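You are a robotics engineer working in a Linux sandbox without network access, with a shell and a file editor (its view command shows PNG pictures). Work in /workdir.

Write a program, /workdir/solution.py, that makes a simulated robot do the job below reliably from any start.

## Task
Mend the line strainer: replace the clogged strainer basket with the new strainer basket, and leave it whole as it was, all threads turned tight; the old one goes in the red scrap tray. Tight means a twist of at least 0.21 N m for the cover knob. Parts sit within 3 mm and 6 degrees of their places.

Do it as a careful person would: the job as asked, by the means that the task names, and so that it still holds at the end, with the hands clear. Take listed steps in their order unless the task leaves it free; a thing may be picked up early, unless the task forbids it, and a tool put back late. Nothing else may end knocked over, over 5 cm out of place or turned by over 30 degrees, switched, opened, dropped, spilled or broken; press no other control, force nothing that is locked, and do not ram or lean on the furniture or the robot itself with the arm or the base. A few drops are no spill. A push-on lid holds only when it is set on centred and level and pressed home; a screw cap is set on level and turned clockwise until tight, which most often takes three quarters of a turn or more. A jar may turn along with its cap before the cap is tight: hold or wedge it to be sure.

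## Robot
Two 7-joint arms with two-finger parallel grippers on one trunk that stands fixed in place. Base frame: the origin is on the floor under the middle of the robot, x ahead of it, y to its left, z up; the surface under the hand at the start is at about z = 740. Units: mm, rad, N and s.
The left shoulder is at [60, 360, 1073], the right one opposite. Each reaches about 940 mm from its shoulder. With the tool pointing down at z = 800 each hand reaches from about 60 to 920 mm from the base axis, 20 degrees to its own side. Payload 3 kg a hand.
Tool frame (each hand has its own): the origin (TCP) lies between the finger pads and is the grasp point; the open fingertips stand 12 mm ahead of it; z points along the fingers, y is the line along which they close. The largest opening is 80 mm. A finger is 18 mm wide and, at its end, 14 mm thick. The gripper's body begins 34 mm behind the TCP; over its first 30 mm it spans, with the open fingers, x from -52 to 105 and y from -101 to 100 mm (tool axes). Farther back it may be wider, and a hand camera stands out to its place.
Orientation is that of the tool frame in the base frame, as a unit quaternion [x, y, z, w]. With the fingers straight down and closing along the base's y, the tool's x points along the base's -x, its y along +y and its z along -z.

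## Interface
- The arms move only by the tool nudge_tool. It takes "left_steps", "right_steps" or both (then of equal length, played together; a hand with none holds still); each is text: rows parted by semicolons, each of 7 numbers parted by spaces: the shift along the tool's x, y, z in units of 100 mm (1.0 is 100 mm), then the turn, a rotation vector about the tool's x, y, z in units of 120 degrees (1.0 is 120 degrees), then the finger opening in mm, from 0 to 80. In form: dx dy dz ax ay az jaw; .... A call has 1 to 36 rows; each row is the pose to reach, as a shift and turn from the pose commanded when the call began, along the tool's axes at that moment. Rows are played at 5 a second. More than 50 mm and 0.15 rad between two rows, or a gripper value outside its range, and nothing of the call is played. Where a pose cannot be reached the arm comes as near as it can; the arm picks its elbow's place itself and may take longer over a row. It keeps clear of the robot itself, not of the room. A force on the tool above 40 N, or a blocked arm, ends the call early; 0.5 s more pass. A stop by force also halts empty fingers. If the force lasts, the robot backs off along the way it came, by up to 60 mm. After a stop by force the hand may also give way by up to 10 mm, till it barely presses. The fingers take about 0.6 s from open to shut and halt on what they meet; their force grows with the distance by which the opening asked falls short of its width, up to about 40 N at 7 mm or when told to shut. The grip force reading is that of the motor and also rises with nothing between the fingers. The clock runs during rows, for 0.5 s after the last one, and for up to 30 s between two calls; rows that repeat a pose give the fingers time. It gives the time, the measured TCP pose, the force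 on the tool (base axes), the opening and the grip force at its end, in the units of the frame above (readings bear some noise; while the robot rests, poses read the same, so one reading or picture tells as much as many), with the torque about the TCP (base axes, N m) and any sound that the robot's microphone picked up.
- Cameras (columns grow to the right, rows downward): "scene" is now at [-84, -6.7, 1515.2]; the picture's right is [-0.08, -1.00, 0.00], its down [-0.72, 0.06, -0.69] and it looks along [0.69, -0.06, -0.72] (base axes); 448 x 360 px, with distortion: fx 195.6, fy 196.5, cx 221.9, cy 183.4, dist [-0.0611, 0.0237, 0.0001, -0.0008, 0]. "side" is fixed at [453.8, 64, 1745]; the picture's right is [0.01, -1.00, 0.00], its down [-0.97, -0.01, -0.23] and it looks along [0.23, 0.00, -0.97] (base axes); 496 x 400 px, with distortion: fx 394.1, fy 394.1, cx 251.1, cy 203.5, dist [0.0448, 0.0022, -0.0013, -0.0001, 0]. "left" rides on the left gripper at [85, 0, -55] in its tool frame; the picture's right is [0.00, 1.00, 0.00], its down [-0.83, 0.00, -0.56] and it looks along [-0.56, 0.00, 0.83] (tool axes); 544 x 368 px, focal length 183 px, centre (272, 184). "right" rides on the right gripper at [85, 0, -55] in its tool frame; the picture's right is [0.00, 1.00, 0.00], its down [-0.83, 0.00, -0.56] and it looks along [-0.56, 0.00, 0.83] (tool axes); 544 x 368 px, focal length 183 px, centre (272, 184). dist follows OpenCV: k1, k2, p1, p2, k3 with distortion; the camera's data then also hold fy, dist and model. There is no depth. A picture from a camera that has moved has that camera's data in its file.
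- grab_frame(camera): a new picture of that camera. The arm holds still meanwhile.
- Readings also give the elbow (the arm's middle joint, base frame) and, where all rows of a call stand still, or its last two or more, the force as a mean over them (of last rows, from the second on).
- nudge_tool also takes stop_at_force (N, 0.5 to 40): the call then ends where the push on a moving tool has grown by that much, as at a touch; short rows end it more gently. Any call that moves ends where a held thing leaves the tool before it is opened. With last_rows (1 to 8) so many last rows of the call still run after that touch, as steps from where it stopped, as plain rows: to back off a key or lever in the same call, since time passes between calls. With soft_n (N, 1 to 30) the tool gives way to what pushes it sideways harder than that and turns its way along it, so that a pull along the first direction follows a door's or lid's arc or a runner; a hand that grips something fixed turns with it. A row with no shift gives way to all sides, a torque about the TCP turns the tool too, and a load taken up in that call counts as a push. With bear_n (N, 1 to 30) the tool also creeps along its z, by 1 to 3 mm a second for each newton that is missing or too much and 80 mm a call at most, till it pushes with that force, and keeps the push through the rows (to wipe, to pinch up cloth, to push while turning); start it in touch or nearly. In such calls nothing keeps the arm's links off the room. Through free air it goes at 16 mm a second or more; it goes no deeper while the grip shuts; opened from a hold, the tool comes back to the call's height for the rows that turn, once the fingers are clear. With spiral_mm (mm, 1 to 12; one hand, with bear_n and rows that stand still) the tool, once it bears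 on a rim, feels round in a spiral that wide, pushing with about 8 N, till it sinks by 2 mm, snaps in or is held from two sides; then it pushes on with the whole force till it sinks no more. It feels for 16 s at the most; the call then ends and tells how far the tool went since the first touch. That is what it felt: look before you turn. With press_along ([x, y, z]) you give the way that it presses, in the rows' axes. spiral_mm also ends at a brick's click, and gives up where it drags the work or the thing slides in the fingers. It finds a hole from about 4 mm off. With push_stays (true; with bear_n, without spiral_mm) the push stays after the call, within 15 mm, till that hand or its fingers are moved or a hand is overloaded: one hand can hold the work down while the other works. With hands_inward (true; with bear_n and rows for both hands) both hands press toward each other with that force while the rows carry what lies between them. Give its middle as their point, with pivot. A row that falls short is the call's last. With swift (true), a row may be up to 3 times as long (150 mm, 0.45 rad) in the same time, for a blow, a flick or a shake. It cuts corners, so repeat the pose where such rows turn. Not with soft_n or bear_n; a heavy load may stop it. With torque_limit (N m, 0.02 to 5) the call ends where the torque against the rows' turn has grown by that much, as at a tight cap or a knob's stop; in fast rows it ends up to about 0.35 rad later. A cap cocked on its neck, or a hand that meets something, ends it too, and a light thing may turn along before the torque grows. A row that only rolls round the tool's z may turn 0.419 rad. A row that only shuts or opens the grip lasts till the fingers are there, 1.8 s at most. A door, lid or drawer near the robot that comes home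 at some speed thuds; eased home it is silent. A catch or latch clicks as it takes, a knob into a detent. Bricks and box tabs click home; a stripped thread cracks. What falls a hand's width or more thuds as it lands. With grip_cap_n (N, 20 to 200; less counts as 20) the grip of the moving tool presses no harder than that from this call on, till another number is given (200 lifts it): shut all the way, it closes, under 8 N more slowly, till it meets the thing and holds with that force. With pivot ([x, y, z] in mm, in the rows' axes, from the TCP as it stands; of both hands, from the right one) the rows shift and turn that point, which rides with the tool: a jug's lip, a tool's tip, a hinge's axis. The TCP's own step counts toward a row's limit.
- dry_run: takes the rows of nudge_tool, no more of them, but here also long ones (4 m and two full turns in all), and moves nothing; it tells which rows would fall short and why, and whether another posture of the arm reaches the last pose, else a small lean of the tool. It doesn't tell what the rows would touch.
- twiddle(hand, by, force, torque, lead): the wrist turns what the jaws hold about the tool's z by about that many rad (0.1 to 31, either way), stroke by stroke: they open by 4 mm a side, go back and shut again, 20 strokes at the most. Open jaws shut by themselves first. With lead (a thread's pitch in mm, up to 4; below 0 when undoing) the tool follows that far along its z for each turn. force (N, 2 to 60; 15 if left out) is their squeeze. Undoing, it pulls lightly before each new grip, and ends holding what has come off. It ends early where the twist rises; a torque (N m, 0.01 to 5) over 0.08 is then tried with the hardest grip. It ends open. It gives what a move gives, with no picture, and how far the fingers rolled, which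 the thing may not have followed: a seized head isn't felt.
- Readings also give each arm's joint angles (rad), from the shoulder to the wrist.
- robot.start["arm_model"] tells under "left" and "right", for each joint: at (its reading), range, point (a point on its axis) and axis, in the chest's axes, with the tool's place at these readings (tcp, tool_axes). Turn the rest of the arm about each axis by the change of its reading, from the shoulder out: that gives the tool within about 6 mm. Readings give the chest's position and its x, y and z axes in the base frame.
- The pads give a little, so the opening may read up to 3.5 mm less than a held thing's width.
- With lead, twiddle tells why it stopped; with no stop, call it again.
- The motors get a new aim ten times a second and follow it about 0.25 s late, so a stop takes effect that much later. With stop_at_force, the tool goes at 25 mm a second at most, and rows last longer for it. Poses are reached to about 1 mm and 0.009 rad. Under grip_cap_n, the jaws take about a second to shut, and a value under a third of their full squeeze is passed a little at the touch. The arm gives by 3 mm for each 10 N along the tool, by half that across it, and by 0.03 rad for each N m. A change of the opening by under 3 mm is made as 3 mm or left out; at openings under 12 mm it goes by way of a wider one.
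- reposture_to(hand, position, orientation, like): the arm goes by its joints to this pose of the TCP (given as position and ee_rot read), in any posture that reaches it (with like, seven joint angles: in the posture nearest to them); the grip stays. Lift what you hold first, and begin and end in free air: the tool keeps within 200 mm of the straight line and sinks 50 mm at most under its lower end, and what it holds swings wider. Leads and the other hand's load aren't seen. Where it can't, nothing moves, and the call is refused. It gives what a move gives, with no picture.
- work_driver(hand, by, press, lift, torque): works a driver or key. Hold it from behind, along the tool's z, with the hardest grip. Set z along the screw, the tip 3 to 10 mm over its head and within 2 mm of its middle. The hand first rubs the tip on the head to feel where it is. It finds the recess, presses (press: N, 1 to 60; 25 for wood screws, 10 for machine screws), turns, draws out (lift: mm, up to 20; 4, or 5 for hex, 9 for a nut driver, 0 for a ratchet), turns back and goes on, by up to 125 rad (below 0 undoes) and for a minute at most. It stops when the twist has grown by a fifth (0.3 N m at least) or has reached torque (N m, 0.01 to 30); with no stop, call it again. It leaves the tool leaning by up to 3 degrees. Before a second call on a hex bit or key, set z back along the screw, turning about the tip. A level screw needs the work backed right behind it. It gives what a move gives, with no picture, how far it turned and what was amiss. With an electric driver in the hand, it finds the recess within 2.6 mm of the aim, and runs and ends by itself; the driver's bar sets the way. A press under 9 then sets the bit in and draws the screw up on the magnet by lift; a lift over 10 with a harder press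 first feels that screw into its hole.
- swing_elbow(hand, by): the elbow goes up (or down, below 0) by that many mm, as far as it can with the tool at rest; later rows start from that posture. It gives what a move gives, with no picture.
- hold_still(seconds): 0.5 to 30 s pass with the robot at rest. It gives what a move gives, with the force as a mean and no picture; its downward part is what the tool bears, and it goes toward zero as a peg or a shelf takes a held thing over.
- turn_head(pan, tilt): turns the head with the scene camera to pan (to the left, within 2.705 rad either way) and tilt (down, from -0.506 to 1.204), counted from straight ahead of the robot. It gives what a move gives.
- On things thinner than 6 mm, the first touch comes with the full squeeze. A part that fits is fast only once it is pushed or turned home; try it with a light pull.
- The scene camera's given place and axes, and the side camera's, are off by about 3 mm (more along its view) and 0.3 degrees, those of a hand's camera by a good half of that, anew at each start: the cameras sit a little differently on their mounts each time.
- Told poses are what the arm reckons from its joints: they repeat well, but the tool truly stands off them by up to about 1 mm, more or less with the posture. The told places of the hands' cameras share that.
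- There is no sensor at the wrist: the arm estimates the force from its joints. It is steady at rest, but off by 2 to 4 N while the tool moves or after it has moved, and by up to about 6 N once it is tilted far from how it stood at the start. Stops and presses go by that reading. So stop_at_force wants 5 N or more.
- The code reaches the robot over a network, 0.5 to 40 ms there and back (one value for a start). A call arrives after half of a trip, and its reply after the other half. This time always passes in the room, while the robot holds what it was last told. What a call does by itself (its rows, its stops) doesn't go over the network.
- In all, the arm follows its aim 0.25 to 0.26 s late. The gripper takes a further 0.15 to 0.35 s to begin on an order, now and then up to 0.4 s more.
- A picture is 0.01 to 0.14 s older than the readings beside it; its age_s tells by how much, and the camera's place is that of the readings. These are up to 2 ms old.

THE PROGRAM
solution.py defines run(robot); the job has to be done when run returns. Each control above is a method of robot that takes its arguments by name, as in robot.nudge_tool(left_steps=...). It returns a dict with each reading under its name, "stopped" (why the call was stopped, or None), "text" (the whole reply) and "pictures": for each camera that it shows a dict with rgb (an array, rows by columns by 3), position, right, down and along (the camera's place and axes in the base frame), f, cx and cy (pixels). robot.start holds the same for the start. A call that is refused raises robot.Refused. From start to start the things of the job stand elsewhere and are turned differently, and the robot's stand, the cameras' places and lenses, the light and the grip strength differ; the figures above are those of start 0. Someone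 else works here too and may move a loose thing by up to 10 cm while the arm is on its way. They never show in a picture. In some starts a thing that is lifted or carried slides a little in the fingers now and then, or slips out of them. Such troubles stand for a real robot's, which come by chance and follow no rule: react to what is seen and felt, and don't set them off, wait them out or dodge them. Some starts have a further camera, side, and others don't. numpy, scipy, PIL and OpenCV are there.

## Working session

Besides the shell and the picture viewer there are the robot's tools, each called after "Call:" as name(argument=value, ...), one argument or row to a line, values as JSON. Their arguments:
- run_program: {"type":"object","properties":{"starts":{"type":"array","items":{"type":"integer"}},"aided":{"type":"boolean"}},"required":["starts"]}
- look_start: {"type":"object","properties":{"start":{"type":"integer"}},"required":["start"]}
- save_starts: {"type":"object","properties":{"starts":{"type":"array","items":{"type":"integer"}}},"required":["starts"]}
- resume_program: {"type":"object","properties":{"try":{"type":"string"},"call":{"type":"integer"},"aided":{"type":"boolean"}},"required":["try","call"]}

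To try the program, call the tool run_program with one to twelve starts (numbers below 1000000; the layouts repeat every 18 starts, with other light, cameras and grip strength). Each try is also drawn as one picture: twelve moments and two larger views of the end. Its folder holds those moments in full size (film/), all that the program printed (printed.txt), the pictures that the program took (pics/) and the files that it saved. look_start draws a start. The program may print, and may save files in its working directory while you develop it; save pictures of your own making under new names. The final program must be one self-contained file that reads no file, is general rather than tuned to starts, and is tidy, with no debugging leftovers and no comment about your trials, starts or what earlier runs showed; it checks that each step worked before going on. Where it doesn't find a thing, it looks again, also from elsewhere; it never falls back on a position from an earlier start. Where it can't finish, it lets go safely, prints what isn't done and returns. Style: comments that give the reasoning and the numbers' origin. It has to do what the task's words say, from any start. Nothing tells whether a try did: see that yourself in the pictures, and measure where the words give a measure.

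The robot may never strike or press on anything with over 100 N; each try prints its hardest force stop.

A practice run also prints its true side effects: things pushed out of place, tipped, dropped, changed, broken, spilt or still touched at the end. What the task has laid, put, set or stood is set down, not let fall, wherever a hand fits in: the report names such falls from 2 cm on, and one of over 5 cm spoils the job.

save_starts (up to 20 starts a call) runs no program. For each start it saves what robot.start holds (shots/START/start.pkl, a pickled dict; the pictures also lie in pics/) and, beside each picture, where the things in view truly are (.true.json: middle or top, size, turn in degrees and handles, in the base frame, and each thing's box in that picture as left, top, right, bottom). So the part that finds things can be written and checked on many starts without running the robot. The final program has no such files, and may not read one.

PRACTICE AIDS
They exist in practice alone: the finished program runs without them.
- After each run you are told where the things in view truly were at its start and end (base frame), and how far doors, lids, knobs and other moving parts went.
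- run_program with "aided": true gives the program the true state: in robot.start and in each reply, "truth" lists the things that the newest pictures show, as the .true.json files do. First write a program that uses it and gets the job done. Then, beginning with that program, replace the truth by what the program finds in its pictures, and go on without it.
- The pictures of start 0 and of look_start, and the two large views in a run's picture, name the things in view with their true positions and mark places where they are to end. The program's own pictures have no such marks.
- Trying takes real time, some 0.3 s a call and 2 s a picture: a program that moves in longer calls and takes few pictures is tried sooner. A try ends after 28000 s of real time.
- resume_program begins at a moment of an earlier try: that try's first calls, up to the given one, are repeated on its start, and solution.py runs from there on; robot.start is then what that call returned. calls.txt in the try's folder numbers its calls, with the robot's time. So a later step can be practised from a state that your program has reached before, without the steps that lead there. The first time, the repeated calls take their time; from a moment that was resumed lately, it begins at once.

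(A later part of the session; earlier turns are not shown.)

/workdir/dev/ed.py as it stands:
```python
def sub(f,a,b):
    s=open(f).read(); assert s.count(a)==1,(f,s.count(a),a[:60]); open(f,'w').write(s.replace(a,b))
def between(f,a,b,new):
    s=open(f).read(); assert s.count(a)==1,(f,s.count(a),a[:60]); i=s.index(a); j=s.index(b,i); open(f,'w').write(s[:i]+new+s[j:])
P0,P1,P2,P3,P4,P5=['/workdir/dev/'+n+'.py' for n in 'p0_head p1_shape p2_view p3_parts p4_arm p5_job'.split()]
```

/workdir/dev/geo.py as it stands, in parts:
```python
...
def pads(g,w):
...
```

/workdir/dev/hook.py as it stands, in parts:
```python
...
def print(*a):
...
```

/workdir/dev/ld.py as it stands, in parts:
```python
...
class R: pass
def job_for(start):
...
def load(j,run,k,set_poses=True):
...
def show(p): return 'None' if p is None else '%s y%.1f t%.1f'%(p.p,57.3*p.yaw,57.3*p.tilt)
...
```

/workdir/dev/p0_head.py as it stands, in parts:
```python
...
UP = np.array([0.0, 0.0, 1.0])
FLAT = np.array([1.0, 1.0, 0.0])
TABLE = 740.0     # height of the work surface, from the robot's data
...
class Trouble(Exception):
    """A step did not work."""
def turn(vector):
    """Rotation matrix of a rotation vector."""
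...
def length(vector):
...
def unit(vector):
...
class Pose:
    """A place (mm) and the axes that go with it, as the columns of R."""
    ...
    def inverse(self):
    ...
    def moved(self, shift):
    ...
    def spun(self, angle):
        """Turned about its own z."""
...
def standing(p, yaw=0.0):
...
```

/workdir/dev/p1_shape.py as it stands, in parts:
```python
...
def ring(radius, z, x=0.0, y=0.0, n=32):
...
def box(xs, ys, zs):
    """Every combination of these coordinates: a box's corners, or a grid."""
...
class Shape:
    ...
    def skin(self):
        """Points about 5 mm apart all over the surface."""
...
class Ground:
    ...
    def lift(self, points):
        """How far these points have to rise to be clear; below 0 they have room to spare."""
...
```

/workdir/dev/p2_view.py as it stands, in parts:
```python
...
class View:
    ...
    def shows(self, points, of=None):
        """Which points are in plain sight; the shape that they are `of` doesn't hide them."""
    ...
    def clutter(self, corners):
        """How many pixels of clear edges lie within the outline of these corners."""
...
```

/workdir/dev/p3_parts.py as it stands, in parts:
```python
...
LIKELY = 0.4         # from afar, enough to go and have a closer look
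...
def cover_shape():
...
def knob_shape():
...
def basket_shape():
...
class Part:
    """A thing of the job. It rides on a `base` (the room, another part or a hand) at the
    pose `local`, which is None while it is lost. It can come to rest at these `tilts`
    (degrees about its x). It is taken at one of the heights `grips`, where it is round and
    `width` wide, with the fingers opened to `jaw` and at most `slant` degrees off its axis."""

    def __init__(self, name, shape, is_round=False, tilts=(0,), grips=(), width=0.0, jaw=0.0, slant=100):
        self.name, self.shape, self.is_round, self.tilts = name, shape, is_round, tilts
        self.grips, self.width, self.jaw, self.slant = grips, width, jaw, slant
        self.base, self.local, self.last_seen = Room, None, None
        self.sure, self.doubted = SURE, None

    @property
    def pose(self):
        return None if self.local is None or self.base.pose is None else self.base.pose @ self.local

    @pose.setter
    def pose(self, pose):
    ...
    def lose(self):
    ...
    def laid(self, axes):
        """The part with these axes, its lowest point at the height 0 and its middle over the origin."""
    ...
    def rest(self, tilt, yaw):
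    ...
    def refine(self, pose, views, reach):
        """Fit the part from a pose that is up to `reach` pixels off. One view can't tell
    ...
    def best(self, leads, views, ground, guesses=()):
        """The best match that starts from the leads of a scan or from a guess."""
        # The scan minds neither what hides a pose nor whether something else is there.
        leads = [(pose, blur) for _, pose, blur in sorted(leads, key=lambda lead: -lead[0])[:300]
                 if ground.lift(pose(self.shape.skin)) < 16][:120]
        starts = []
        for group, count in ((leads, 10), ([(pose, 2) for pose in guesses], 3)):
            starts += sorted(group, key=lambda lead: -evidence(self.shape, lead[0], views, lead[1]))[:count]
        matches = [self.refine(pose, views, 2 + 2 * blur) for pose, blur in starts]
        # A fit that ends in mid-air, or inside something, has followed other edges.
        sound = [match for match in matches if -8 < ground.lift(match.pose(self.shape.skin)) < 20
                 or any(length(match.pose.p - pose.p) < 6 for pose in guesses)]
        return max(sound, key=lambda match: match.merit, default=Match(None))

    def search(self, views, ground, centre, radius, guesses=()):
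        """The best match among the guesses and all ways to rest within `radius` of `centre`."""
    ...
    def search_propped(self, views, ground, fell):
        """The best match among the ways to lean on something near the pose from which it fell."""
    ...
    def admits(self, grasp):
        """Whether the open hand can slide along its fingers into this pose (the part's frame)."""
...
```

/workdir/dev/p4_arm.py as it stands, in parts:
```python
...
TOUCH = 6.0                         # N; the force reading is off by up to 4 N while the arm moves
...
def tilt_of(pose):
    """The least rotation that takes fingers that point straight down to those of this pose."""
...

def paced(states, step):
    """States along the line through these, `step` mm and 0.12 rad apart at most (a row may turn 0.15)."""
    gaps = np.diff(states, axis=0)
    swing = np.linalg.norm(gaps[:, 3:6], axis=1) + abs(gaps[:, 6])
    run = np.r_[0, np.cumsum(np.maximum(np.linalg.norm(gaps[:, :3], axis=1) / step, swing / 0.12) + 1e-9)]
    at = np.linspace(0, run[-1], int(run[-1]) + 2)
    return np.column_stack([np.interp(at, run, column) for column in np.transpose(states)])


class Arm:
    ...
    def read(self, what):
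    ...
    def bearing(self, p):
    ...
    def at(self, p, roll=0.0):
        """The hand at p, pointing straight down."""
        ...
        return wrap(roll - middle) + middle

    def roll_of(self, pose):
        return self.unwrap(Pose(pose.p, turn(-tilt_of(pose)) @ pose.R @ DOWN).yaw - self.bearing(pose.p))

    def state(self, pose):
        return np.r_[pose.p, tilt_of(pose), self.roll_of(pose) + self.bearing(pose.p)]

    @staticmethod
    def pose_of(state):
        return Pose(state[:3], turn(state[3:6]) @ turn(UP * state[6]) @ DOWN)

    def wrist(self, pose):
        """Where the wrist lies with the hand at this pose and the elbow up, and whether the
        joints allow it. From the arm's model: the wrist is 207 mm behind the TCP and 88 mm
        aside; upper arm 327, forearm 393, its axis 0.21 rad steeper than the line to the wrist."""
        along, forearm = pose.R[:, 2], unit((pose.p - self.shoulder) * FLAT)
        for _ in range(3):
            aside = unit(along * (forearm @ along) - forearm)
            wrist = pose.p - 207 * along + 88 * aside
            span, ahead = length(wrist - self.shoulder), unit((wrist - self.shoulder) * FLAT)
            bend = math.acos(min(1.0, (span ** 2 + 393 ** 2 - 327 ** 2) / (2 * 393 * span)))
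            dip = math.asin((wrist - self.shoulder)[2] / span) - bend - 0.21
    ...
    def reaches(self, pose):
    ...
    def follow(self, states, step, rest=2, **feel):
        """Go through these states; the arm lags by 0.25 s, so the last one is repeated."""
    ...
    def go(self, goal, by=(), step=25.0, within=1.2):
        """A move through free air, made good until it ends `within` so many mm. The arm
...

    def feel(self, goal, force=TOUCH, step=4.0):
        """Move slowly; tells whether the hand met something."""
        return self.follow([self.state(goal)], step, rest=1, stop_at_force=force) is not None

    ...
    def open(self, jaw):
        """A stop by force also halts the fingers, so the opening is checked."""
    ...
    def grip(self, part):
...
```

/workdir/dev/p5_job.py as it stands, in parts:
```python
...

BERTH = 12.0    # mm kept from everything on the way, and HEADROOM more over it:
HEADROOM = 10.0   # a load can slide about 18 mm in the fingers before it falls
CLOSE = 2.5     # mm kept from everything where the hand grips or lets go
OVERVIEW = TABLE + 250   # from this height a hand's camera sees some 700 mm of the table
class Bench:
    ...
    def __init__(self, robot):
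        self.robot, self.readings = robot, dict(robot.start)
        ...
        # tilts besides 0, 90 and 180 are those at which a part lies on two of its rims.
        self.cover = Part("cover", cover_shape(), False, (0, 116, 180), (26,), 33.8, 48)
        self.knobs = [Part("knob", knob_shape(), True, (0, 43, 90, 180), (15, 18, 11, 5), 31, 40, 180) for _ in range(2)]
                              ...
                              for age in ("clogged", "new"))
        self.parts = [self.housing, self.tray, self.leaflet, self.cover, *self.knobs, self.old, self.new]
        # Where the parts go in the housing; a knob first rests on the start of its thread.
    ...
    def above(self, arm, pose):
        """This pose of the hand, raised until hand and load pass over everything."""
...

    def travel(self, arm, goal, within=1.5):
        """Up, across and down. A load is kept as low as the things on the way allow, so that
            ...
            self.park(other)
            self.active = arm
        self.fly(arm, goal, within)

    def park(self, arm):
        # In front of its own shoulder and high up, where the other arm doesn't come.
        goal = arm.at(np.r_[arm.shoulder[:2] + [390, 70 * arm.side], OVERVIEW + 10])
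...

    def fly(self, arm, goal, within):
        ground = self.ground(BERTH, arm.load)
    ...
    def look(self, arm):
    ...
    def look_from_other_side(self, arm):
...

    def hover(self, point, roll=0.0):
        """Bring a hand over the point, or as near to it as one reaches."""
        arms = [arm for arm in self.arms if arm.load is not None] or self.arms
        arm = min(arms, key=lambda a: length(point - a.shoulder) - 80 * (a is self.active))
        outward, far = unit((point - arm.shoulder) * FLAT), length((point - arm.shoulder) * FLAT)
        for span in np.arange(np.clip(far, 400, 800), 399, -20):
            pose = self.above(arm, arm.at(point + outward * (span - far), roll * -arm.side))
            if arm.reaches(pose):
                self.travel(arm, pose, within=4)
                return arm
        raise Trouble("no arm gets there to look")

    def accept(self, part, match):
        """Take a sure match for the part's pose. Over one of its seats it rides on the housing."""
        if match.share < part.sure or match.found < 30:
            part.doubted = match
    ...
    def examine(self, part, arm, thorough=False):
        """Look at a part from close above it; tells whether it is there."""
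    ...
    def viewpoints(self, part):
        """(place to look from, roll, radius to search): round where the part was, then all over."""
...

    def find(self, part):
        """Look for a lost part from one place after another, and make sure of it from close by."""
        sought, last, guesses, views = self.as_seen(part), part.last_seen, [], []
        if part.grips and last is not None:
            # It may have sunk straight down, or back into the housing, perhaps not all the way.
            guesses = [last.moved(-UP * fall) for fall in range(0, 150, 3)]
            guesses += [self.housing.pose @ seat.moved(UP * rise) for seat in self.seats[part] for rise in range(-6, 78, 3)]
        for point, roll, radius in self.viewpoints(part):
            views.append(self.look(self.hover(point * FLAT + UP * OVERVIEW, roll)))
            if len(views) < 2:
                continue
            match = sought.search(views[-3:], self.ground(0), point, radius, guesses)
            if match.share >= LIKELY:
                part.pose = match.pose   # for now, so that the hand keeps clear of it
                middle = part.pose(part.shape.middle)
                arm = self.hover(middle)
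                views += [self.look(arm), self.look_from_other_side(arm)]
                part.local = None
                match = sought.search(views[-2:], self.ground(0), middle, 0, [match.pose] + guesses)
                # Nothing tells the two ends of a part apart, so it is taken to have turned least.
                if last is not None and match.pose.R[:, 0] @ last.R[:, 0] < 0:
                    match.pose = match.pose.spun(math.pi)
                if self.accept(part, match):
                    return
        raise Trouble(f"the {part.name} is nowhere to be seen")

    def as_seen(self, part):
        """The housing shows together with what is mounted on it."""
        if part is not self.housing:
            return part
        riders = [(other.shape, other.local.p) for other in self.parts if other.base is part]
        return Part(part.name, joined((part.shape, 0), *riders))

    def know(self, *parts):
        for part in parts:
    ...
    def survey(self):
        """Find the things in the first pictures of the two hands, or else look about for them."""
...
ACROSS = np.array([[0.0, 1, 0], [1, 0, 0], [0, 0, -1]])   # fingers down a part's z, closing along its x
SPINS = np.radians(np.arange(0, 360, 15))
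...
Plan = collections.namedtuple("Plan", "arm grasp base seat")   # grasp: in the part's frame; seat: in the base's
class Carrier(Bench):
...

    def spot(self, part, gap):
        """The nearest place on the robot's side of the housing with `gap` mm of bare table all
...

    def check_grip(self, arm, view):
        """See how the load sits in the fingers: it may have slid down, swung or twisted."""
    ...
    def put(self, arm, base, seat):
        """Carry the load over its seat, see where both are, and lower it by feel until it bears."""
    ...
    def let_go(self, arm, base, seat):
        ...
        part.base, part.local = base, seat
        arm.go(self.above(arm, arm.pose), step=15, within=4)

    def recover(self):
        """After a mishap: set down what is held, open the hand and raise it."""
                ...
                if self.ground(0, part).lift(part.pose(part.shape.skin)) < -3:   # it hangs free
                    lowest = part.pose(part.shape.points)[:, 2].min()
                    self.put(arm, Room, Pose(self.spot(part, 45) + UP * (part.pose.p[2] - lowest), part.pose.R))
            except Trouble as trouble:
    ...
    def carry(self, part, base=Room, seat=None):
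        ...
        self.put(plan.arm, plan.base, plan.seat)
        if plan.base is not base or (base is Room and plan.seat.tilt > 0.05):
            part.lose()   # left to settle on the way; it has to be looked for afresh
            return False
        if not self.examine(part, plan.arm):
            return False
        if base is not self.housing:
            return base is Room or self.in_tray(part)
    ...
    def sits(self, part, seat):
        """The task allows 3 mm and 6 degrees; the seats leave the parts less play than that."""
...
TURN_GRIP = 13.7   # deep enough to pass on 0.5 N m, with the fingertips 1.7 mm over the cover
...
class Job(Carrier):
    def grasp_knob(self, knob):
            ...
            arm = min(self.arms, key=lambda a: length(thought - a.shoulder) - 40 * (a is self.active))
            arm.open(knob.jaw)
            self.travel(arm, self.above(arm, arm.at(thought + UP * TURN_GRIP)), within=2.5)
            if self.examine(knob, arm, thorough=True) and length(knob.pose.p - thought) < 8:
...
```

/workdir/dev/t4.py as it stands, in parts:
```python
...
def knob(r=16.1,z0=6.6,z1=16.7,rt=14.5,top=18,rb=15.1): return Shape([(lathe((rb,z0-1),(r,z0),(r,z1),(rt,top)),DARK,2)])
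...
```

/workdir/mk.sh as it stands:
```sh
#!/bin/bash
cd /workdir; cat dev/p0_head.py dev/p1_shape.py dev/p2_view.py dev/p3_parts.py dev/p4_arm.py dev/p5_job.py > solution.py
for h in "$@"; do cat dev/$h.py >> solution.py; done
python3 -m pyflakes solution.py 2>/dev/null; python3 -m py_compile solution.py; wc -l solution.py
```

```bash
cd /workdir && python3 - <<'E'
exec(open('/workdir/dev/ed.py').read())
sub(P3,'if -8 < ground.lift(match.pose(self.shape.skin)) < 20','if -8 < ground.lift(match.pose(self.shape.skin)) < 16')
between(P5,'    def hover(self','    def accept(self','''    def hover(self, point, roll=0.0):
        """Bring a hand over the point, or as near to it as one reaches."""
        arms = [arm for arm in self.arms if arm.load is not None] or self.arms
        for back in range(0, 500, 20):
            for arm in sorted(arms, key=lambda a: length(point - a.shoulder) - 80 * (a is self.active)):
                home = self.home(arm).p
                pose = self.above(arm, arm.at(point + unit((home - point) * FLAT) * back, roll * -arm.side))
                if arm.reaches(pose):
                    self.travel(arm, pose, within=4)
                    if arm.load is None:
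                        arm.open(80)   # which gives a free view between the fingers
                    return arm
        raise Trouble("no arm gets there to look")

''')
between(P5,'    def park(self','    def fly(self','''    @staticmethod
    def home(arm):
        """In front of its own shoulder and high up, where the other arm doesn't come."""
        return arm.at(np.r_[arm.shoulder[:2] + [390, 70 * arm.side], OVERVIEW + 10])

    def park(self, arm):
        if length(arm.pose.p - self.home(arm).p) > 10:
            self.fly(arm, self.home(arm), within=10)

''')
between(P5,'    def find(self','    def as_seen(self','''    def find(self, part):
        """Look for a lost part from one place after another, and make sure of it from close by."""
        sought, last, guesses, views = self.as_seen(part), part.last_seen, [], []
        fell = part.grips and last is not None
        if fell:
            # It may have sunk straight down, or back into the housing, perhaps not all the way.
            ground = self.ground(0)
            guesses = [last.moved(UP * ground.lift(last(part.shape.skin)))]
            guesses += [self.housing.pose @ seat.moved(UP * rise) for seat in self.seats[part] for rise in range(-6, 78, 3)]
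        for point, roll, radius in self.viewpoints(part):
            views.append(self.look(self.hover(point * FLAT + UP * OVERVIEW, roll)))
            if len(views) < 2:
                continue
            matches = [sought.search(views[-3:], self.ground(0), point, radius, guesses)]
            if fell and radius < 200 and matches[0].share < 0.75:
                matches.append(sought.search_propped(views[-3:], self.ground(0), last))
            match = max(matches, key=lambda m: m.merit)
            if match.share >= LIKELY and match.found >= FEWEST and self.confirm(part, match.pose, guesses):
                return
        raise Trouble(f"the {part.name} is nowhere to be seen")

    def confirm(self, part, pose, guesses):
        """Look from two sides, 90 mm over it, at what seems to be the lost part."""
        sought, last, middle = self.as_seen(part), part.last_seen, pose(part.shape.middle)
        arm = self.hover(middle * FLAT + UP * (pose(sought.shape.points)[:, 2].max() + 90))
        views = [self.look(arm), self.look_from_other_side(arm)]
        matches = sought.refine(pose, views, 10), sought.search(views, self.ground(0), middle, 0, guesses)
        match = max(matches, key=lambda m: m.merit)
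        # Nothing tells the two ends of a part apart, so it is taken to have turned least.
        if last is not None and match.pose.R[:, 0] @ last.R[:, 0] < 0:
            match.pose = match.pose.spun(math.pi)
        return self.accept(part, match)

''')
sub(P5,'match.found < 30:','match.found < FEWEST:')
sub(P5,'''BERTH = 12.0 ''','''FEWEST = 30     # edge samples that a match needs; a knob has 60 in a picture from close by
BERTH = 12.0 ''')
between(P5,'    def spot(self','    def check_grip(self','''    def spots(self, part, gap, toward):
        """Places on the robot's side of the housing with `gap` mm of bare table all round
        the part, off the ways that the baskets take; those nearest to `toward` come first."""
        housing = self.housing.pose.p
        taken = [other.pose(other.shape.skin) for other in self.parts if other is not part and other.pose]
        taken += [np.linspace(housing, end.pose.p, 20) for end in (self.tray, self.new) if end is not part and end.pose]
        tree = cKDTree(np.vstack(taken)[:, :2])
        foot = standing([0, 0, 0], self.housing.pose.yaw)(part.shape.points * FLAT)
        places = box(np.arange(-240, 1, 20), np.arange(-440, 441, 20), (0,)) + housing * FLAT + UP * TABLE
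        room = np.array([tree.query((foot + p)[:, :2])[0].min() for p in places])

        def bare(p):
            corners = p + ring(part.shape.size / 2 + gap / 2, 0, n=12)
            return any(view.shows(corners, part.shape).all() and view.clutter(corners) < 20 for view in self.overviews)

        return sorted(places[room >= min(gap, room.max())], key=lambda p: length(p - toward) + 100 * (not bare(p)))

    def strain(self, arm, hand, part, ground):
        """How awkward this pose of the hand is; infinite where the hand has no room, or where the
        arm doesn't reach it or the place 130 mm over it that a basket needs to clear the housing."""
        wrist, allowed = arm.wrist(hand)
        if not (allowed and arm.reaches(hand.moved(UP * 130)) and arm.reaches(drawn_back(hand))):
            return math.inf
        if any(ground.lift(arm.skin(pose, part.jaw)) > 0 for pose in (hand, drawn_back(hand))):
            return math.inf
        return 4 * length(tilt_of(hand)) + 0.4 * abs(arm.roll_of(hand)) + length(wrist - arm.shoulder) / 700

    def plan(self, part, base, seats, most_lean=62):
        """The least awkward way to take the part and to put it on one of the seats, or None.
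        The fingers close about level, so that the part hangs between them."""
        ground, pose, options = self.ground(CLOSE, part), part.pose, []

        def fit_for(hand):
            return abs(hand.R[2, 1]) < 0.25 and -hand.R[2, 2] > math.cos(math.radians(most_lean))

        for slant in np.radians(np.arange(-part.slant, part.slant + 1, 5)):
            for spin in SPINS:
                for rank, height in enumerate(part.grips):
                    grasp = Pose(UP * height, turn(UP * spin) @ turn([slant, 0, 0]) @ ACROSS)
                    if fit_for(pose @ grasp):
                        options.append((4 * length(tilt_of(pose @ grasp)) + rank, rank, spin, grasp))
        best, least = None, math.inf
        for bound, rank, spin, grasp in sorted(options, key=lambda option: option[0]):
            for arm in self.arms if bound < least else ():
                cost = rank + 0.2 * (arm is not self.active) + self.strain(arm, pose @ grasp, part, ground)
                for seat in seats if cost < least and part.admits(grasp) else ():
                    seat = seat.spun(-spin) if part.is_round else seat
                    hand = base.pose @ seat @ grasp
                    if fit_for(hand) and cost + 4 * length(tilt_of(hand)) + 0.4 * abs(arm.roll_of(hand)) < least:
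                        total = cost + self.strain(arm, hand, part, ground)
                        if total < least:
                            best, least = Plan(arm, grasp, base, seat), total
        return best

    def route(self, part, base, seat):
        """The next carry toward the seat (with none: toward a free spot on the table). A part that
        lies is first set on its foot: a hand that takes it leaning one way and puts it down leaning
        the other way turns it by up to 90 degrees, and from 20 degrees off it settles by itself."""
        if seat is None:
            yaw = part.pose.yaw if part.pose.tilt < 0.3 else self.housing.pose.yaw
            seat = standing(self.spots(part, 45, part.pose.p)[0], yaw)
        seats = [seat.spun(spin) for spin in SPINS] if part.is_round else [seat]
        if base is self.tray and part.pose.tilt > 0.6:   # scrap may lie
            seats += [part.rest(tilt, yaw).moved(seat.p) for tilt in (90, -90) for yaw in (0, math.pi)]
        plan = self.plan(part, base, seats, most_lean=38)
        if plan is not None:
            return plan
        spots = [self.spots(part, gap, (base.pose @ seat).p)[0] for gap in (70, 110, 150)]
        for tilt in [0, 10, 20] + [t + more for t in part.tilts if 80 < t < 180 for more in (0, 10)]:
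            for spot in spots:
                # Its x lies along the arm, for a hand leans far to the sides, but not toward the arm's reach.
                ahead = min(self.arms, key=lambda arm: length(spot - arm.shoulder)).bearing(spot)
                yaws = ahead + (SPINS if tilt <= 20 else np.array([0, math.pi]))
                plan = self.plan(part, Room, [part.rest(t, yaw).moved(spot) for t in {tilt, -tilt} for yaw in yaws])
                if plan is not None:
                    return plan
        part.lose()
        raise Trouble(f"no hand can take the {part.name} where it lies")

    def take(self, part, base, seat):
        """Go over the part, see where it is by now, grip it and draw it out of where it sits."""
        for _ in range(4):
            self.know(self.housing, part, base)
            plan = self.route(part, base, seat)
            arm, hand = plan.arm, part.pose @ plan.grasp
            self.travel(arm, self.above(arm, drawn_back(hand)), jaw=part.jaw)
            if self.examine(part, arm) and length((part.pose @ plan.grasp).p - hand.p) < 5:
                break
        else:
            raise Trouble(f"the {part.name} isn't where it was seen")
        self.reach_down(arm, part.pose @ plan.grasp)
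        arm.grip(part)
        # Closing, the fingers bring the part to their middle and square it between the pads.
        local = arm.pose.inverse() @ part.pose
        pinch, axis = local(plan.grasp.p), local.R[:, 2]
        square = turn(np.cross(axis, unit(axis * [1, 0, 1])))
        depth = self.ground(CLOSE, part).lift(part.pose(part.shape.skin))
        part.base, arm.load = arm, part
        part.local = Pose(pinch * [1, 0, 1], square) @ local.moved(-pinch)
        # The cover weighs 3.5 N and a basket rubs; a knob that is still fast mustn't tip the housing.
        if arm.feel(arm.pose.moved(UP * (depth + 10)), TOUCH if part in self.knobs else 2 * TOUCH, step=5):
            raise Trouble(f"the {part.name} doesn't come free")
        return plan

    def reach_down(self, arm, hand):
        """Straight down, and the last of the way along the fingers."""
        self.travel(arm, self.above(arm, drawn_back(hand)), within=1.2)
        if arm.feel(hand, step=5, by=[arm.state(drawn_back(hand))]):
            raise Trouble("the fingers met something on their way down")
        arm.go(hand)

''')
sub(P5,'''    def travel(self, arm, goal, within=1.5):''','''    def travel(self, arm, goal, within=1.5, jaw=None):''')
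sub(P5,'''            self.active = arm
        self.fly(arm, goal, within)
''','''            self.active = arm
        if jaw is not None:
            arm.open(jaw)
        self.fly(arm, goal, within)
''')
sub(P5,'''        arm.go(self.above(arm, arm.pose), step=15, within=4)

    def recover''','''        back = drawn_back(arm.pose)
        arm.go(self.above(arm, back), [arm.state(back)], step=15, within=4)

    def recover''')
sub(P5,"self.put(arm, Room, Pose(self.spot(part, 45) + UP * (part.pose.p[2] - lowest), part.pose.R))","spot = self.spots(part, 45, part.pose.p)[0]\n                    self.put(arm, Room, part.laid(part.pose.R).moved(spot))")
sub(P5,"                    lowest = part.pose(part.shape.points)[:, 2].min()\n","")
sub(P5,'''        if plan.base is not base or (base is Room and plan.seat.tilt > 0.05):
            part.lose()   # left to settle on the way; it has to be looked for afresh
            return False
        if not self.examine(part, plan.arm):
            return False
''','''        if plan.base is Room and plan.seat.tilt > 0.05:
            part.lose()   # left to settle or to roll; it has to be looked for afresh
            return False
        if plan.base is not base or not self.examine(part, plan.arm):
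            return False
''')
sub(P4,'''    def feel(self, goal, force=TOUCH, step=4.0):
        """Move slowly; tells whether the hand met something."""
        return self.follow([self.state(goal)], step''','''    def feel(self, goal, force=TOUCH, step=4.0, by=()):
        """Move slowly; tells whether the hand met something."""
        return self.follow([*by, self.state(goal)], step''')
sub(P4,'''def paced(states''','''def drawn_back(hand):
    """The hand 30 mm back along its fingers, which brings their tips clear of what they held."""
    return hand.moved(-30 * hand.R[:, 2])


def paced(states''')
sub(P5,'''            arm.open(knob.jaw)
            self.travel(arm, self.above(arm, arm.at(thought + UP * TURN_GRIP)), within=2.5)''','''            self.travel(arm, self.above(arm, arm.at(thought + UP * TURN_GRIP)), within=2.5, jaw=knob.jaw)''')
E
./mk.sh; cat > /tmp/a.py <<'E'
exec(open('/workdir/dev/ld.py').read())
def rep(j,part,base,seat):
    for i in range(4):
        t=time.time(); a=part.pose
        try: p=j.route(part,base,seat)
        except Trouble as e: print('   ',e,'%.0fs'%(time.time()-t)); return
        H=(part.pose@p.grasp,p.base.pose@p.seat@p.grasp); j.active=p.arm
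        print('    %s t%.0f %s lean %2.0f %2.0f roll %4.1f %4.1f h%d -> %s %s %.1fs'%(part.name,57.3*a.tilt,p.arm.name[0],*[57.3*length(tilt_of(h)) for h in H],*[p.arm.roll_of(h) for h in H],p.grasp.p[2],show(p.base.pose@p.seat),'' if p.base is base else 'VIA',time.time()-t),flush=True)
        part.base,part.local=p.base,p.seat
        if p.base is Room and .05<p.seat.tilt<.5: part.local=standing(p.seat.p*FLAT+UP*740,p.seat.yaw)
        if p.base is base and (base is not Room or p.seat.tilt<.5): return
j=job_for(12); j.survey(); O=j.overviews
V=[load(j,'019_start12',k) for k in (22,23)]; p=j.cover; g=j.ground(0); m=p.search(V,g,np.array([750,100,0.]),40); p.pose=m.pose; print(show(m.pose)); rep(j,p,Room,None)
for x,y,yaw in [(690,0,0),(680,180,1.5),(690,170,4.6),(600,150,2.5)]:
    print('cover on side',x,y,yaw); p.base=Room; p.pose=p.rest(116,yaw).moved([x-40,y+30,740]); rep(j,p,Room,None)
p.pose=standing([600,230,740],1.57); j.old.pose=j.tray.pose.moved(UP*4); p=j.new
for x,y,yaw in [(413,-291,0),(600,0,0),(600,0,1.5),(600,0,3),(600,0,4.6),(780,350,1),(850,-260,2)]:
    print('basket',x,y,yaw); p.base=Room; p.pose=p.rest(90,yaw).moved([x,y,740]); rep(j,p,j.housing,j.seats[p][0])
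p=j.knobs[0]
for t in (43,90,180):
    print('knob',t); p.base=Room; p.pose=p.rest(t,1).moved([620,0,740]); rep(j,p,j.housing,j.studs[0])
E
python3 /tmp/a.py | cut -c1-200
```

```text
1410 solution.py
[763.8 100.4 853.8] y82.4 t40.2
    cover t40 l lean 30 10 roll  0.2  0.2 h26 -> [629.4 219.4 740. ] y90.1 t0.0  1.0s
cover on side 690 0 0
    no hand can take the cover where it lies 3s
cover on side 680 180 1.5
    cover t116 l lean 16 16 roll  0.2 -1.6 h26 -> [613.2 234.1 769.2] y-14.3 t116.0  2.5s
    cover t116 l lean 16 16 roll -1.6 -1.6 h26 -> [612.6 254.3 769.2] y-12.4 t116.0  2.7s
    cover t116 l lean 16 16 roll -1.6 -1.6 h26 -> [612.1 274.4 769.2] y-10.4 t116.0  2.7s
    cover t116 l lean 16 16 roll -1.6 -1.6 h26 -> [611.6 294.5 769.2] y-8.3 t116.0  2.8s
cover on side 690 170 4.6
    no hand can take the cover where it lies 3s
cover on side 600 150 2.5
    cover t116 l lean 16 16 roll  1.3 -1.6 h26 -> [555.2 173.5 769.2] y-22.3 t116.0  3.3s
    cover t116 r lean 16 16 roll  0.4  0.4 h26 -> [554.6 193.7 769.2] y-20.2 t116.0  3.1s
    cover t116 r lean 16 16 roll  0.4  0.4 h26 -> [554.1 213.9 769.2] y-18.2 t116.0  3.1s
    cover t116 l lean 16 16 roll -1.6 -1.6 h26 -> [553.6 234.  769.2] y-16.0 t116.0  2.9s
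basket 413 -291 0
    new basket t90 r lean 50 40 roll -1.6  1.0 h91 -> [609.4 -60.6 740. ] y178.6 t0.0 VIA 1.1s
    new basket t0 l lean  0  0 roll  0.1  0.1 h91 -> [769.4  99.4 762. ] y-164.9 t0.0  1.9s
basket 600 0 0
    new basket t90 l lean 30 60 roll -0.9 -1.2 h91 -> [609.4 -60.6 740. ] y-16.4 t0.0 VIA 1.3s
    new basket t0 l lean  0  0 roll  0.1  0.1 h91 -> [769.4  99.4 762. ] y0.1 t0.0  1.4s
basket 600 0 1.5
    new basket t90 r lean 30 60 roll -0.6  1.3 h91 -> [609.4 -60.6 740. ] y-166.4 t0.0 VIA 1.4s
    new basket t0 l lean  0  0 roll  0.1  0.1 h91 -> [769.4  99.4 762. ] y-149.9 t0.0  1.8s
basket 600 0 3
    new basket t90 l lean 35 55 roll -1.2  1.4 h91 -> [609.4 -60.6 740. ] y-46.4 t0.0 VIA 1.3s
    new basket t0 l lean  0  0 roll  0.1  0.1 h91 -> [769.4  99.4 762. ] y-29.9 t0.0  1.4s
basket 600 0 4.6
    new basket t90 r lean 20 60 roll -0.7 -1.1 h91 -> [616.7 -65.1 743.5] y-121.4 t10.0 VIA 1.9s
    new basket t0 l lean  0  0 roll  0.1  0.1 h91 -> [769.4  99.4 762. ] y-104.9 t0.0  1.9s
basket 780 350 1
    new basket t90 l lean 10 60 roll -0.5 -1.2 h91 -> [614.2 -44.3 746.9] y-16.4 t20.0 VIA 1.4s
    new basket t0 l lean  0  0 roll  0.1  0.1 h91 -> [769.4  99.4 762. ] y0.1 t0.0  1.3s
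basket 850 -260 2
    no hand can take the new basket where it lies 1s
knob 43
    knob t43 l lean 18 25 roll  0.0  0.0 h15 -> [769.3 157.3 849. ] y75.1 t0.0  0.9s
knob 90
    knob t90 l lean 25 45 roll -3.1  1.3 h15 -> [770.5 282.1 742.9] y-21.5 t20.0 VIA 9.8s
    knob t0 l lean  0  0 roll -0.0  0.0 h15 -> [769.3 157.3 849. ] y-29.9 t0.0  0.7s
knob 180
    no hand can take the knob where it lies 33s
```

```bash
cd /workdir && python3 - <<'E'
exec(open('/workdir/dev/ed.py').read())
between(P3,'    """A thing of the job. It rides','        self.base, self.local, self.last_seen = Room, None, None\n        self.sure','''    """A thing of the job. It rides on a `base` (the room, another part or a hand) at the
    pose `local`, which is None while it is lost. It can come to rest at these `tilts` (degrees
    about its x), and from up to `steady` degrees it settles on its foot. It is taken at one of
    the heights `grips`, where it is round and `width` wide, with the fingers opened to `jaw`."""

    def __init__(self, name, shape, is_round=False, tilts=(0,), steady=0, grips=(), width=0.0, jaw=0.0):
        self.name, self.shape, self.is_round = name, shape, is_round
        self.tilts, self.steady, self.grips, self.width, self.jaw = tilts, steady, grips, width, jaw
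''')
between(P5,'        self.cover = Part(','        self.parts = ','''        self.cover = Part("cover", cover_shape(), False, (0, 116, 180), 40, (26,), 33.8, 48)
        self.knobs = [Part("knob", knob_shape(), True, (0, 43, 90, 180), 20, (15, 18, 11, 5, 0), 31, 40) for _ in range(2)]
        self.old, self.new = (Part(f"{age} basket", basket_shape(), True, (0, 90), 20, (91,), 13.4, 34)
                              for age in ("clogged", "new"))
''')
sub(P5,'np.arange(-part.slant, part.slant + 1, 5)','np.arange(-180, 180, 5)')
sub(P5,'''        for tilt in [0, 10, 20] + [t + more''','''        for tilt in [*range(0, part.steady + 1, 10)] + [t + more''')
sub(P5,'(SPINS if tilt <= 20 else','(SPINS if tilt <= part.steady else')
sub(P5,'turns it by up to 90 degrees, and from 20 degrees off it settles by itself."""','turns it by up to 90 degrees. Failing that, it is laid out more handily."""')
E
./mk.sh; sed -i 's/\.05<p.seat.tilt<.5/.05<p.seat.tilt<.72/; s/p.seat.tilt<.5): return/p.seat.tilt<.72): return/; s/\[(690,0,0),/[(620,-120,0),/' /tmp/a.py; python3 /tmp/a.py | cut -c1-200 | grep -v "t0 l lean  0  0"
```

```text
1410 solution.py
[763.8 100.4 853.8] y82.4 t40.2
    cover t40 l lean 30 10 roll  0.2  0.2 h26 -> [629.4 219.4 740. ] y90.1 t0.0  1.3s
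cover on side 620 -120 0
    cover t116 r lean 31 55 roll  1.1 -0.5 h26 -> [577.9 -80.8 754.5] y-91.2 t30.0  6.1s
cover on side 680 180 1.5
    cover t116 l lean 31 45 roll  0.2 -1.3 h26 -> [609.3 230.3 758.7] y0.7 t40.0  6.0s
cover on side 690 170 4.6
    no hand can take the cover where it lies 10s
cover on side 600 150 2.5
    cover t116 l lean 41 45 roll  1.3 -1.3 h26 -> [550.5 167.8 754.5] y-7.3 t30.0  6.6s
basket 413 -291 0
    new basket t90 r lean 50 40 roll -1.6  1.0 h91 -> [609.4 -60.6 740. ] y178.6 t0.0 VIA 1.6s
basket 600 0 0
    new basket t90 l lean 30 60 roll -0.9 -1.2 h91 -> [609.4 -60.6 740. ] y-16.4 t0.0 VIA 1.8s
basket 600 0 1.5
    new basket t90 r lean 30 60 roll -0.6  1.3 h91 -> [609.4 -60.6 740. ] y-166.4 t0.0 VIA 2.1s
basket 600 0 3
    new basket t90 l lean 35 55 roll -1.2  1.4 h91 -> [609.4 -60.6 740. ] y-46.4 t0.0 VIA 1.7s
basket 600 0 4.6
    new basket t90 r lean 20 60 roll -0.7 -1.1 h91 -> [616.7 -65.1 743.5] y-121.4 t10.0 VIA 3.4s
basket 780 350 1
    new basket t90 l lean 10 60 roll -0.5 -1.2 h91 -> [614.2 -44.3 746.9] y-16.4 t20.0 VIA 2.1s
basket 850 -260 2
    no hand can take the new basket where it lies 2s
knob 43
    knob t43 l lean 18 25 roll  0.0  0.0 h15 -> [769.3 157.3 849. ] y75.1 t0.0  1.3s
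knob 90
    knob t90 l lean 25 45 roll -3.1  1.3 h15 -> [770.5 282.1 742.9] y-21.5 t20.0 VIA 16.0s
knob 180
    knob t180 l lean 35 45 roll -1.0  1.6 h0 -> [770.3 287.9 758.9] y-169.7 t100.0 VIA 83.4s
    knob t100 l lean  5  5 roll -1.6 -1.6 h15 -> [770.4 288.  756.4] y173.5 t90.0 VIA 11.6s
    knob t90 l lean  0  0 roll -1.6 -1.6 h15 -> [770.4 288.  756.4] y173.5 t90.0 VIA 10.7s
    knob t90 l lean  0  0 roll -1.6 -1.6 h15 -> [770.4 288.  756.4] y173.5 t90.0 VIA 10.9s
```

```bash
cd /workdir && cat mk.sh && wc -l dev/p*.py && cat dev/p0_head.py dev/p4_arm.py
```

```text
#!/bin/bash
cd /workdir; cat dev/p0_head.py dev/p1_shape.py dev/p2_view.py dev/p3_parts.py dev/p4_arm.py dev/p5_job.py > solution.py
for h in "$@"; do cat dev/$h.py >> solution.py; done
python3 -m pyflakes solution.py 2>/dev/null; python3 -m py_compile solution.py; wc -l solution.py
   73 dev/p0_head.py
  123 dev/p1_shape.py
  257 dev/p2_view.py
  170 dev/p3_parts.py
  189 dev/p4_arm.py
  598 dev/p5_job.py
 1410 total
import collections
import functools
import math

import cv2
import numpy as np
from scipy.spatial import ConvexHull, cKDTree
from scipy.spatial.transform import Rotation

UP = np.array([0.0, 0.0, 1.0])
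FLAT = np.array([1.0, 1.0, 0.0])
TABLE = 740.0     # height of the work surface, from the robot's data
NEAREST = 330.0   # with x under this a hand would meet the robot's own trunk


class Trouble(Exception):
    """A step did not work."""


def turn(vector):
    """Rotation matrix of a rotation vector."""
    return cv2.Rodrigues(np.array(vector, float))[0]


def wrap(angle, period=2 * math.pi):
    return (angle + period / 2) % period - period / 2


def length(vector):
    return float(np.linalg.norm(vector))


def unit(vector):
    return vector / (np.linalg.norm(vector, axis=-1, keepdims=True) + 1e-9)


class Pose:
    """A place (mm) and the axes that go with it, as the columns of R."""

    def __init__(self, p, R=None):
        self.p = np.array(p, float)
        self.R = np.eye(3) if R is None else np.array(R, float)

    def __call__(self, points):
        return np.asarray(points, float) @ self.R.T + self.p

    def local(self, points):
        return (np.asarray(points, float) - self.p) @ self.R

    def __matmul__(self, other):
        return Pose(self(other.p), self.R @ other.R)

    def inverse(self):
        return Pose(-self.p @ self.R, self.R.T)

    def moved(self, shift):
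        return Pose(self.p + shift, self.R)

    def spun(self, angle):
        """Turned about its own z."""
        return Pose(self.p, self.R @ turn(UP * angle))

    @property
    def yaw(self):
        return math.atan2(self.R[1, 0], self.R[0, 0])

    @property
    def tilt(self):
        return math.acos(np.clip(self.R[2, 2], -1, 1))


def standing(p, yaw=0.0):
    return Pose(p, turn(UP * yaw))


# ---------------------------------------------------------------------------
# Moving an arm
# ---------------------------------------------------------------------------

DOWN = np.diag([-1.0, 1.0, -1.0])   # fingers down, camera on the side of -x
TOUCH = 6.0                         # N; the force reading is off by up to 4 N while the arm moves
WRIST = lathe((60, 0), (52, -30), (30, -52), (8, -60), n=16)   # the wrist's underside, about its middle
STILL = (np.zeros(3), np.zeros(3))


@functools.lru_cache(None)
def hand_skin(jaw):
    """The hand's surface in the tool frame. The spans are from the robot's data; the lower
    corners of the camera and of the box opposite it were measured by touch."""
    body = box((-32, 32), (-101, 101), (-34, -110))
    corners = ((-52, -45), (-32, -34), (32, -34), (95.5, -49), (105, -60))
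    camera = np.vstack([box((x,), (-24, 24), (z, -110)) for x, z in corners])
    flange = lathe((50, -110), (50, -160), n=16)
    return Shape([(solid, None, 0) for solid in finger_outlines(jaw) + [body, camera, flange]]).skin


def tilt_of(pose):
    """The least rotation that takes fingers that point straight down to those of this pose."""
    axis = np.cross(-UP, pose.R[:, 2])
    return unit(axis) * math.atan2(length(axis), -pose.R[2, 2])


def drawn_back(hand):
    """The hand 30 mm back along its fingers, which brings their tips clear of what they held."""
    return hand.moved(-30 * hand.R[:, 2])


def paced(states, step):
    """States along the line through these, `step` mm and 0.12 rad apart at most (a row may turn 0.15)."""
    gaps = np.diff(states, axis=0)
    swing = np.linalg.norm(gaps[:, 3:6], axis=1) + abs(gaps[:, 6])
    run = np.r_[0, np.cumsum(np.maximum(np.linalg.norm(gaps[:, :3], axis=1) / step, swing / 0.12) + 1e-9)]
    at = np.linspace(0, run[-1], int(run[-1]) + 2)
    return np.column_stack([np.interp(at, run, column) for column in np.transpose(states)])


class Arm:
    """One arm. Its roll is the hand's turn about the fingers, anticlockwise from above,
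    and 0 with the camera toward the shoulder. A state is a pose as seven numbers (place,
    tilt, heading), between which the hand turns the way that its last joint allows."""

    def __init__(self, robot, readings, name):
        self.robot, self.readings, self.name = robot, readings, name
        self.side = 1 if name == "left" else -1
        model = robot.start["arm_model"][name]
        self.shoulder = np.add(readings["chest position"], model["point"][0] @ np.array(readings["chest axes"]))
        low, high = sorted(self.side * np.array(model["range"][6]))
        self.rolls = low + 0.15, high - 0.15   # at the joint's very end the hand drifts off its place
        self.jaw = min(80.0, round(float(self.read("grip_width"))))
        self.mount, self.load = MOUNT, None

    def read(self, what):
        return np.array(self.readings[f"{self.name}_{what}"], float)

    @property
    def pose(self):
        return Pose(self.read("position"), Rotation.from_quat(self.read("ee_rot")).as_matrix())

    def bearing(self, p):
        return math.atan2(p[1] - self.shoulder[1], p[0] - self.shoulder[0])

    def at(self, p, roll=0.0):
        """The hand at p, pointing straight down."""
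        return Pose(p, turn(UP * (self.bearing(p) + roll)) @ DOWN)

    def unwrap(self, roll):
        middle = sum(self.rolls) / 2
        return wrap(roll - middle) + middle

    def roll_of(self, pose):
        return self.unwrap(Pose(pose.p, turn(-tilt_of(pose)) @ pose.R @ DOWN).yaw - self.bearing(pose.p))

    def state(self, pose):
        return np.r_[pose.p, tilt_of(pose), self.roll_of(pose) + self.bearing(pose.p)]

    @staticmethod
    def pose_of(state):
        return Pose(state[:3], turn(state[3:6]) @ turn(UP * state[6]) @ DOWN)

    def wrist(self, pose):
        """Where the wrist lies with the hand at this pose and the elbow up, and whether the
        joints allow it. From the arm's model: the wrist is 207 mm behind the TCP and 88 mm
        aside; upper arm 327, forearm 393, its axis 0.21 rad steeper than the line to the wrist."""
        along, forearm = pose.R[:, 2], unit((pose.p - self.shoulder) * FLAT)
        for _ in range(3):
            aside = unit(along * (forearm @ along) - forearm)
            wrist = pose.p - 207 * along + 88 * aside
            span, ahead = length(wrist - self.shoulder), unit((wrist - self.shoulder) * FLAT)
            bend = math.acos(min(1.0, (span ** 2 + 393 ** 2 - 327 ** 2) / (2 * 393 * span)))
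            dip = math.asin((wrist - self.shoulder)[2] / span) - bend - 0.21
            forearm = ahead * math.cos(dip) + UP * math.sin(dip)
        roll = self.unwrap(math.atan2(aside @ pose.R[:, 1], aside @ pose.R[:, 0]))
        # With the hand in line with the forearm the wrist would flip over.
        bent = along @ (ahead * math.sin(dip) - UP * math.cos(dip)) > 0.15
        rolled = all(self.rolls[0] <= r <= self.rolls[1] for r in (roll, self.roll_of(pose)))
        # Farther across, it would meet the other arm, which waits 430 mm to its own side.
        free = pose.p[0] > NEAREST and min(pose.p[1] * self.side, wrist[1] * self.side) > -210
        return wrist, 250 < span < 708 and bent and rolled and free

    def reaches(self, pose):
        return self.wrist(pose)[1]

    def skin(self, pose, jaw=None):
        """The surface of wrist, hand and load with the hand at this pose."""
        points = [self.wrist(pose)[0] + WRIST, pose(hand_skin(jaw or self.jaw or self.width))]
        if self.load is not None:
            points.append((pose @ self.load.local)(self.load.shape.skin))
        return np.vstack(points)

    @property
    def width(self):
        return round(float(self.read("grip_width")))

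    def play(self, rows, **feel):
        """Play (shift, rotation vector) rows; gives why they were stopped, if they were."""
        text = "; ".join(" ".join(f"{v:.5f}" for v in (*shift / 100, *spin / (2 * math.pi / 3), self.jaw))
                         for shift, spin in rows)
        try:
            self.readings.update(self.robot.nudge_tool(**{f"{self.name}_steps": text}, **feel))
        except self.robot.Refused as refusal:
            raise Trouble(f"a move was refused: {refusal}")
        if self.load is not None and self.width < self.load.width - 6:
            part, self.load = self.load, None
            part.lose()
            raise Trouble(f"the {part.name} slipped out of the fingers")
        return self.readings["stopped"]

    def follow(self, states, step, rest=2, **feel):
        """Go through these states; the arm lags by 0.25 s, so the last one is repeated."""
        poses = [self.pose_of(state) for state in paced([self.state(self.pose), *states], step)[1:]]
        poses += poses[-1:] * rest
        for first in range(0, len(poses), 36):
            back = self.pose.inverse()
            rows = [(q.p, Rotation.from_matrix(q.R).as_rotvec()) for q in (back @ q for q in poses[first:first + 36])]
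            stopped = self.play(rows, **feel)
            if stopped:
                return stopped

    def go(self, goal, by=(), step=25.0, within=1.2):
        """A move through free air, made good until it ends `within` so many mm. The arm
        sticks within 0.6 mm of its aim, so much less than a millimetre can't be had."""
        for _ in range(4):
            stopped = self.follow([*by, self.state(goal)], step)
            if stopped:
                raise Trouble(f"the {self.name} arm was stopped on its way: {stopped}")
            off, by = goal.inverse() @ self.pose, ()
            miss = length(off.p) + 60 * length(Rotation.from_matrix(off.R).as_rotvec())
            if miss < within:
                return
        if miss > max(3, within):
            raise Trouble(f"the {self.name} arm falls {miss:.0f} mm short")

    def feel(self, goal, force=TOUCH, step=4.0, by=()):
        """Move slowly; tells whether the hand met something."""
        return self.follow([*by, self.state(goal)], step, rest=1, stop_at_force=force) is not None

    def spin(self, angle, step=0.4, rest=0, rise=0.0, **feel):
        """Rise, then roll about the fingers, anticlockwise from above; gives why it stopped, if it did."""
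        count = int(abs(angle) / step) + 1
        rows = [(-UP * rise, -UP * angle * i / count) for i in range(0 if rise else 1, count + 1)]
        stopped = self.play(rows + rows[-1:] * rest, **feel)
        if stopped and not feel:
            raise Trouble(f"the {self.name} hand was stopped while it turned: {stopped}")
        return stopped

    def open(self, jaw):
        """A stop by force also halts the fingers, so the opening is checked."""
        self.jaw, self.load = jaw, None
        for _ in range(3):
            if abs(self.width - jaw) <= 1.5:
                return
            self.play([STILL])
        if self.width < jaw - 3:
            raise Trouble(f"the {self.name} hand doesn't open")

    def grip(self, part):
        self.jaw = 0
        for _ in range(2):
            self.play([STILL])
            if abs(self.width - part.width) <= 3.5:
                return
        raise Trouble(f"the fingers missed the {part.name}")
```

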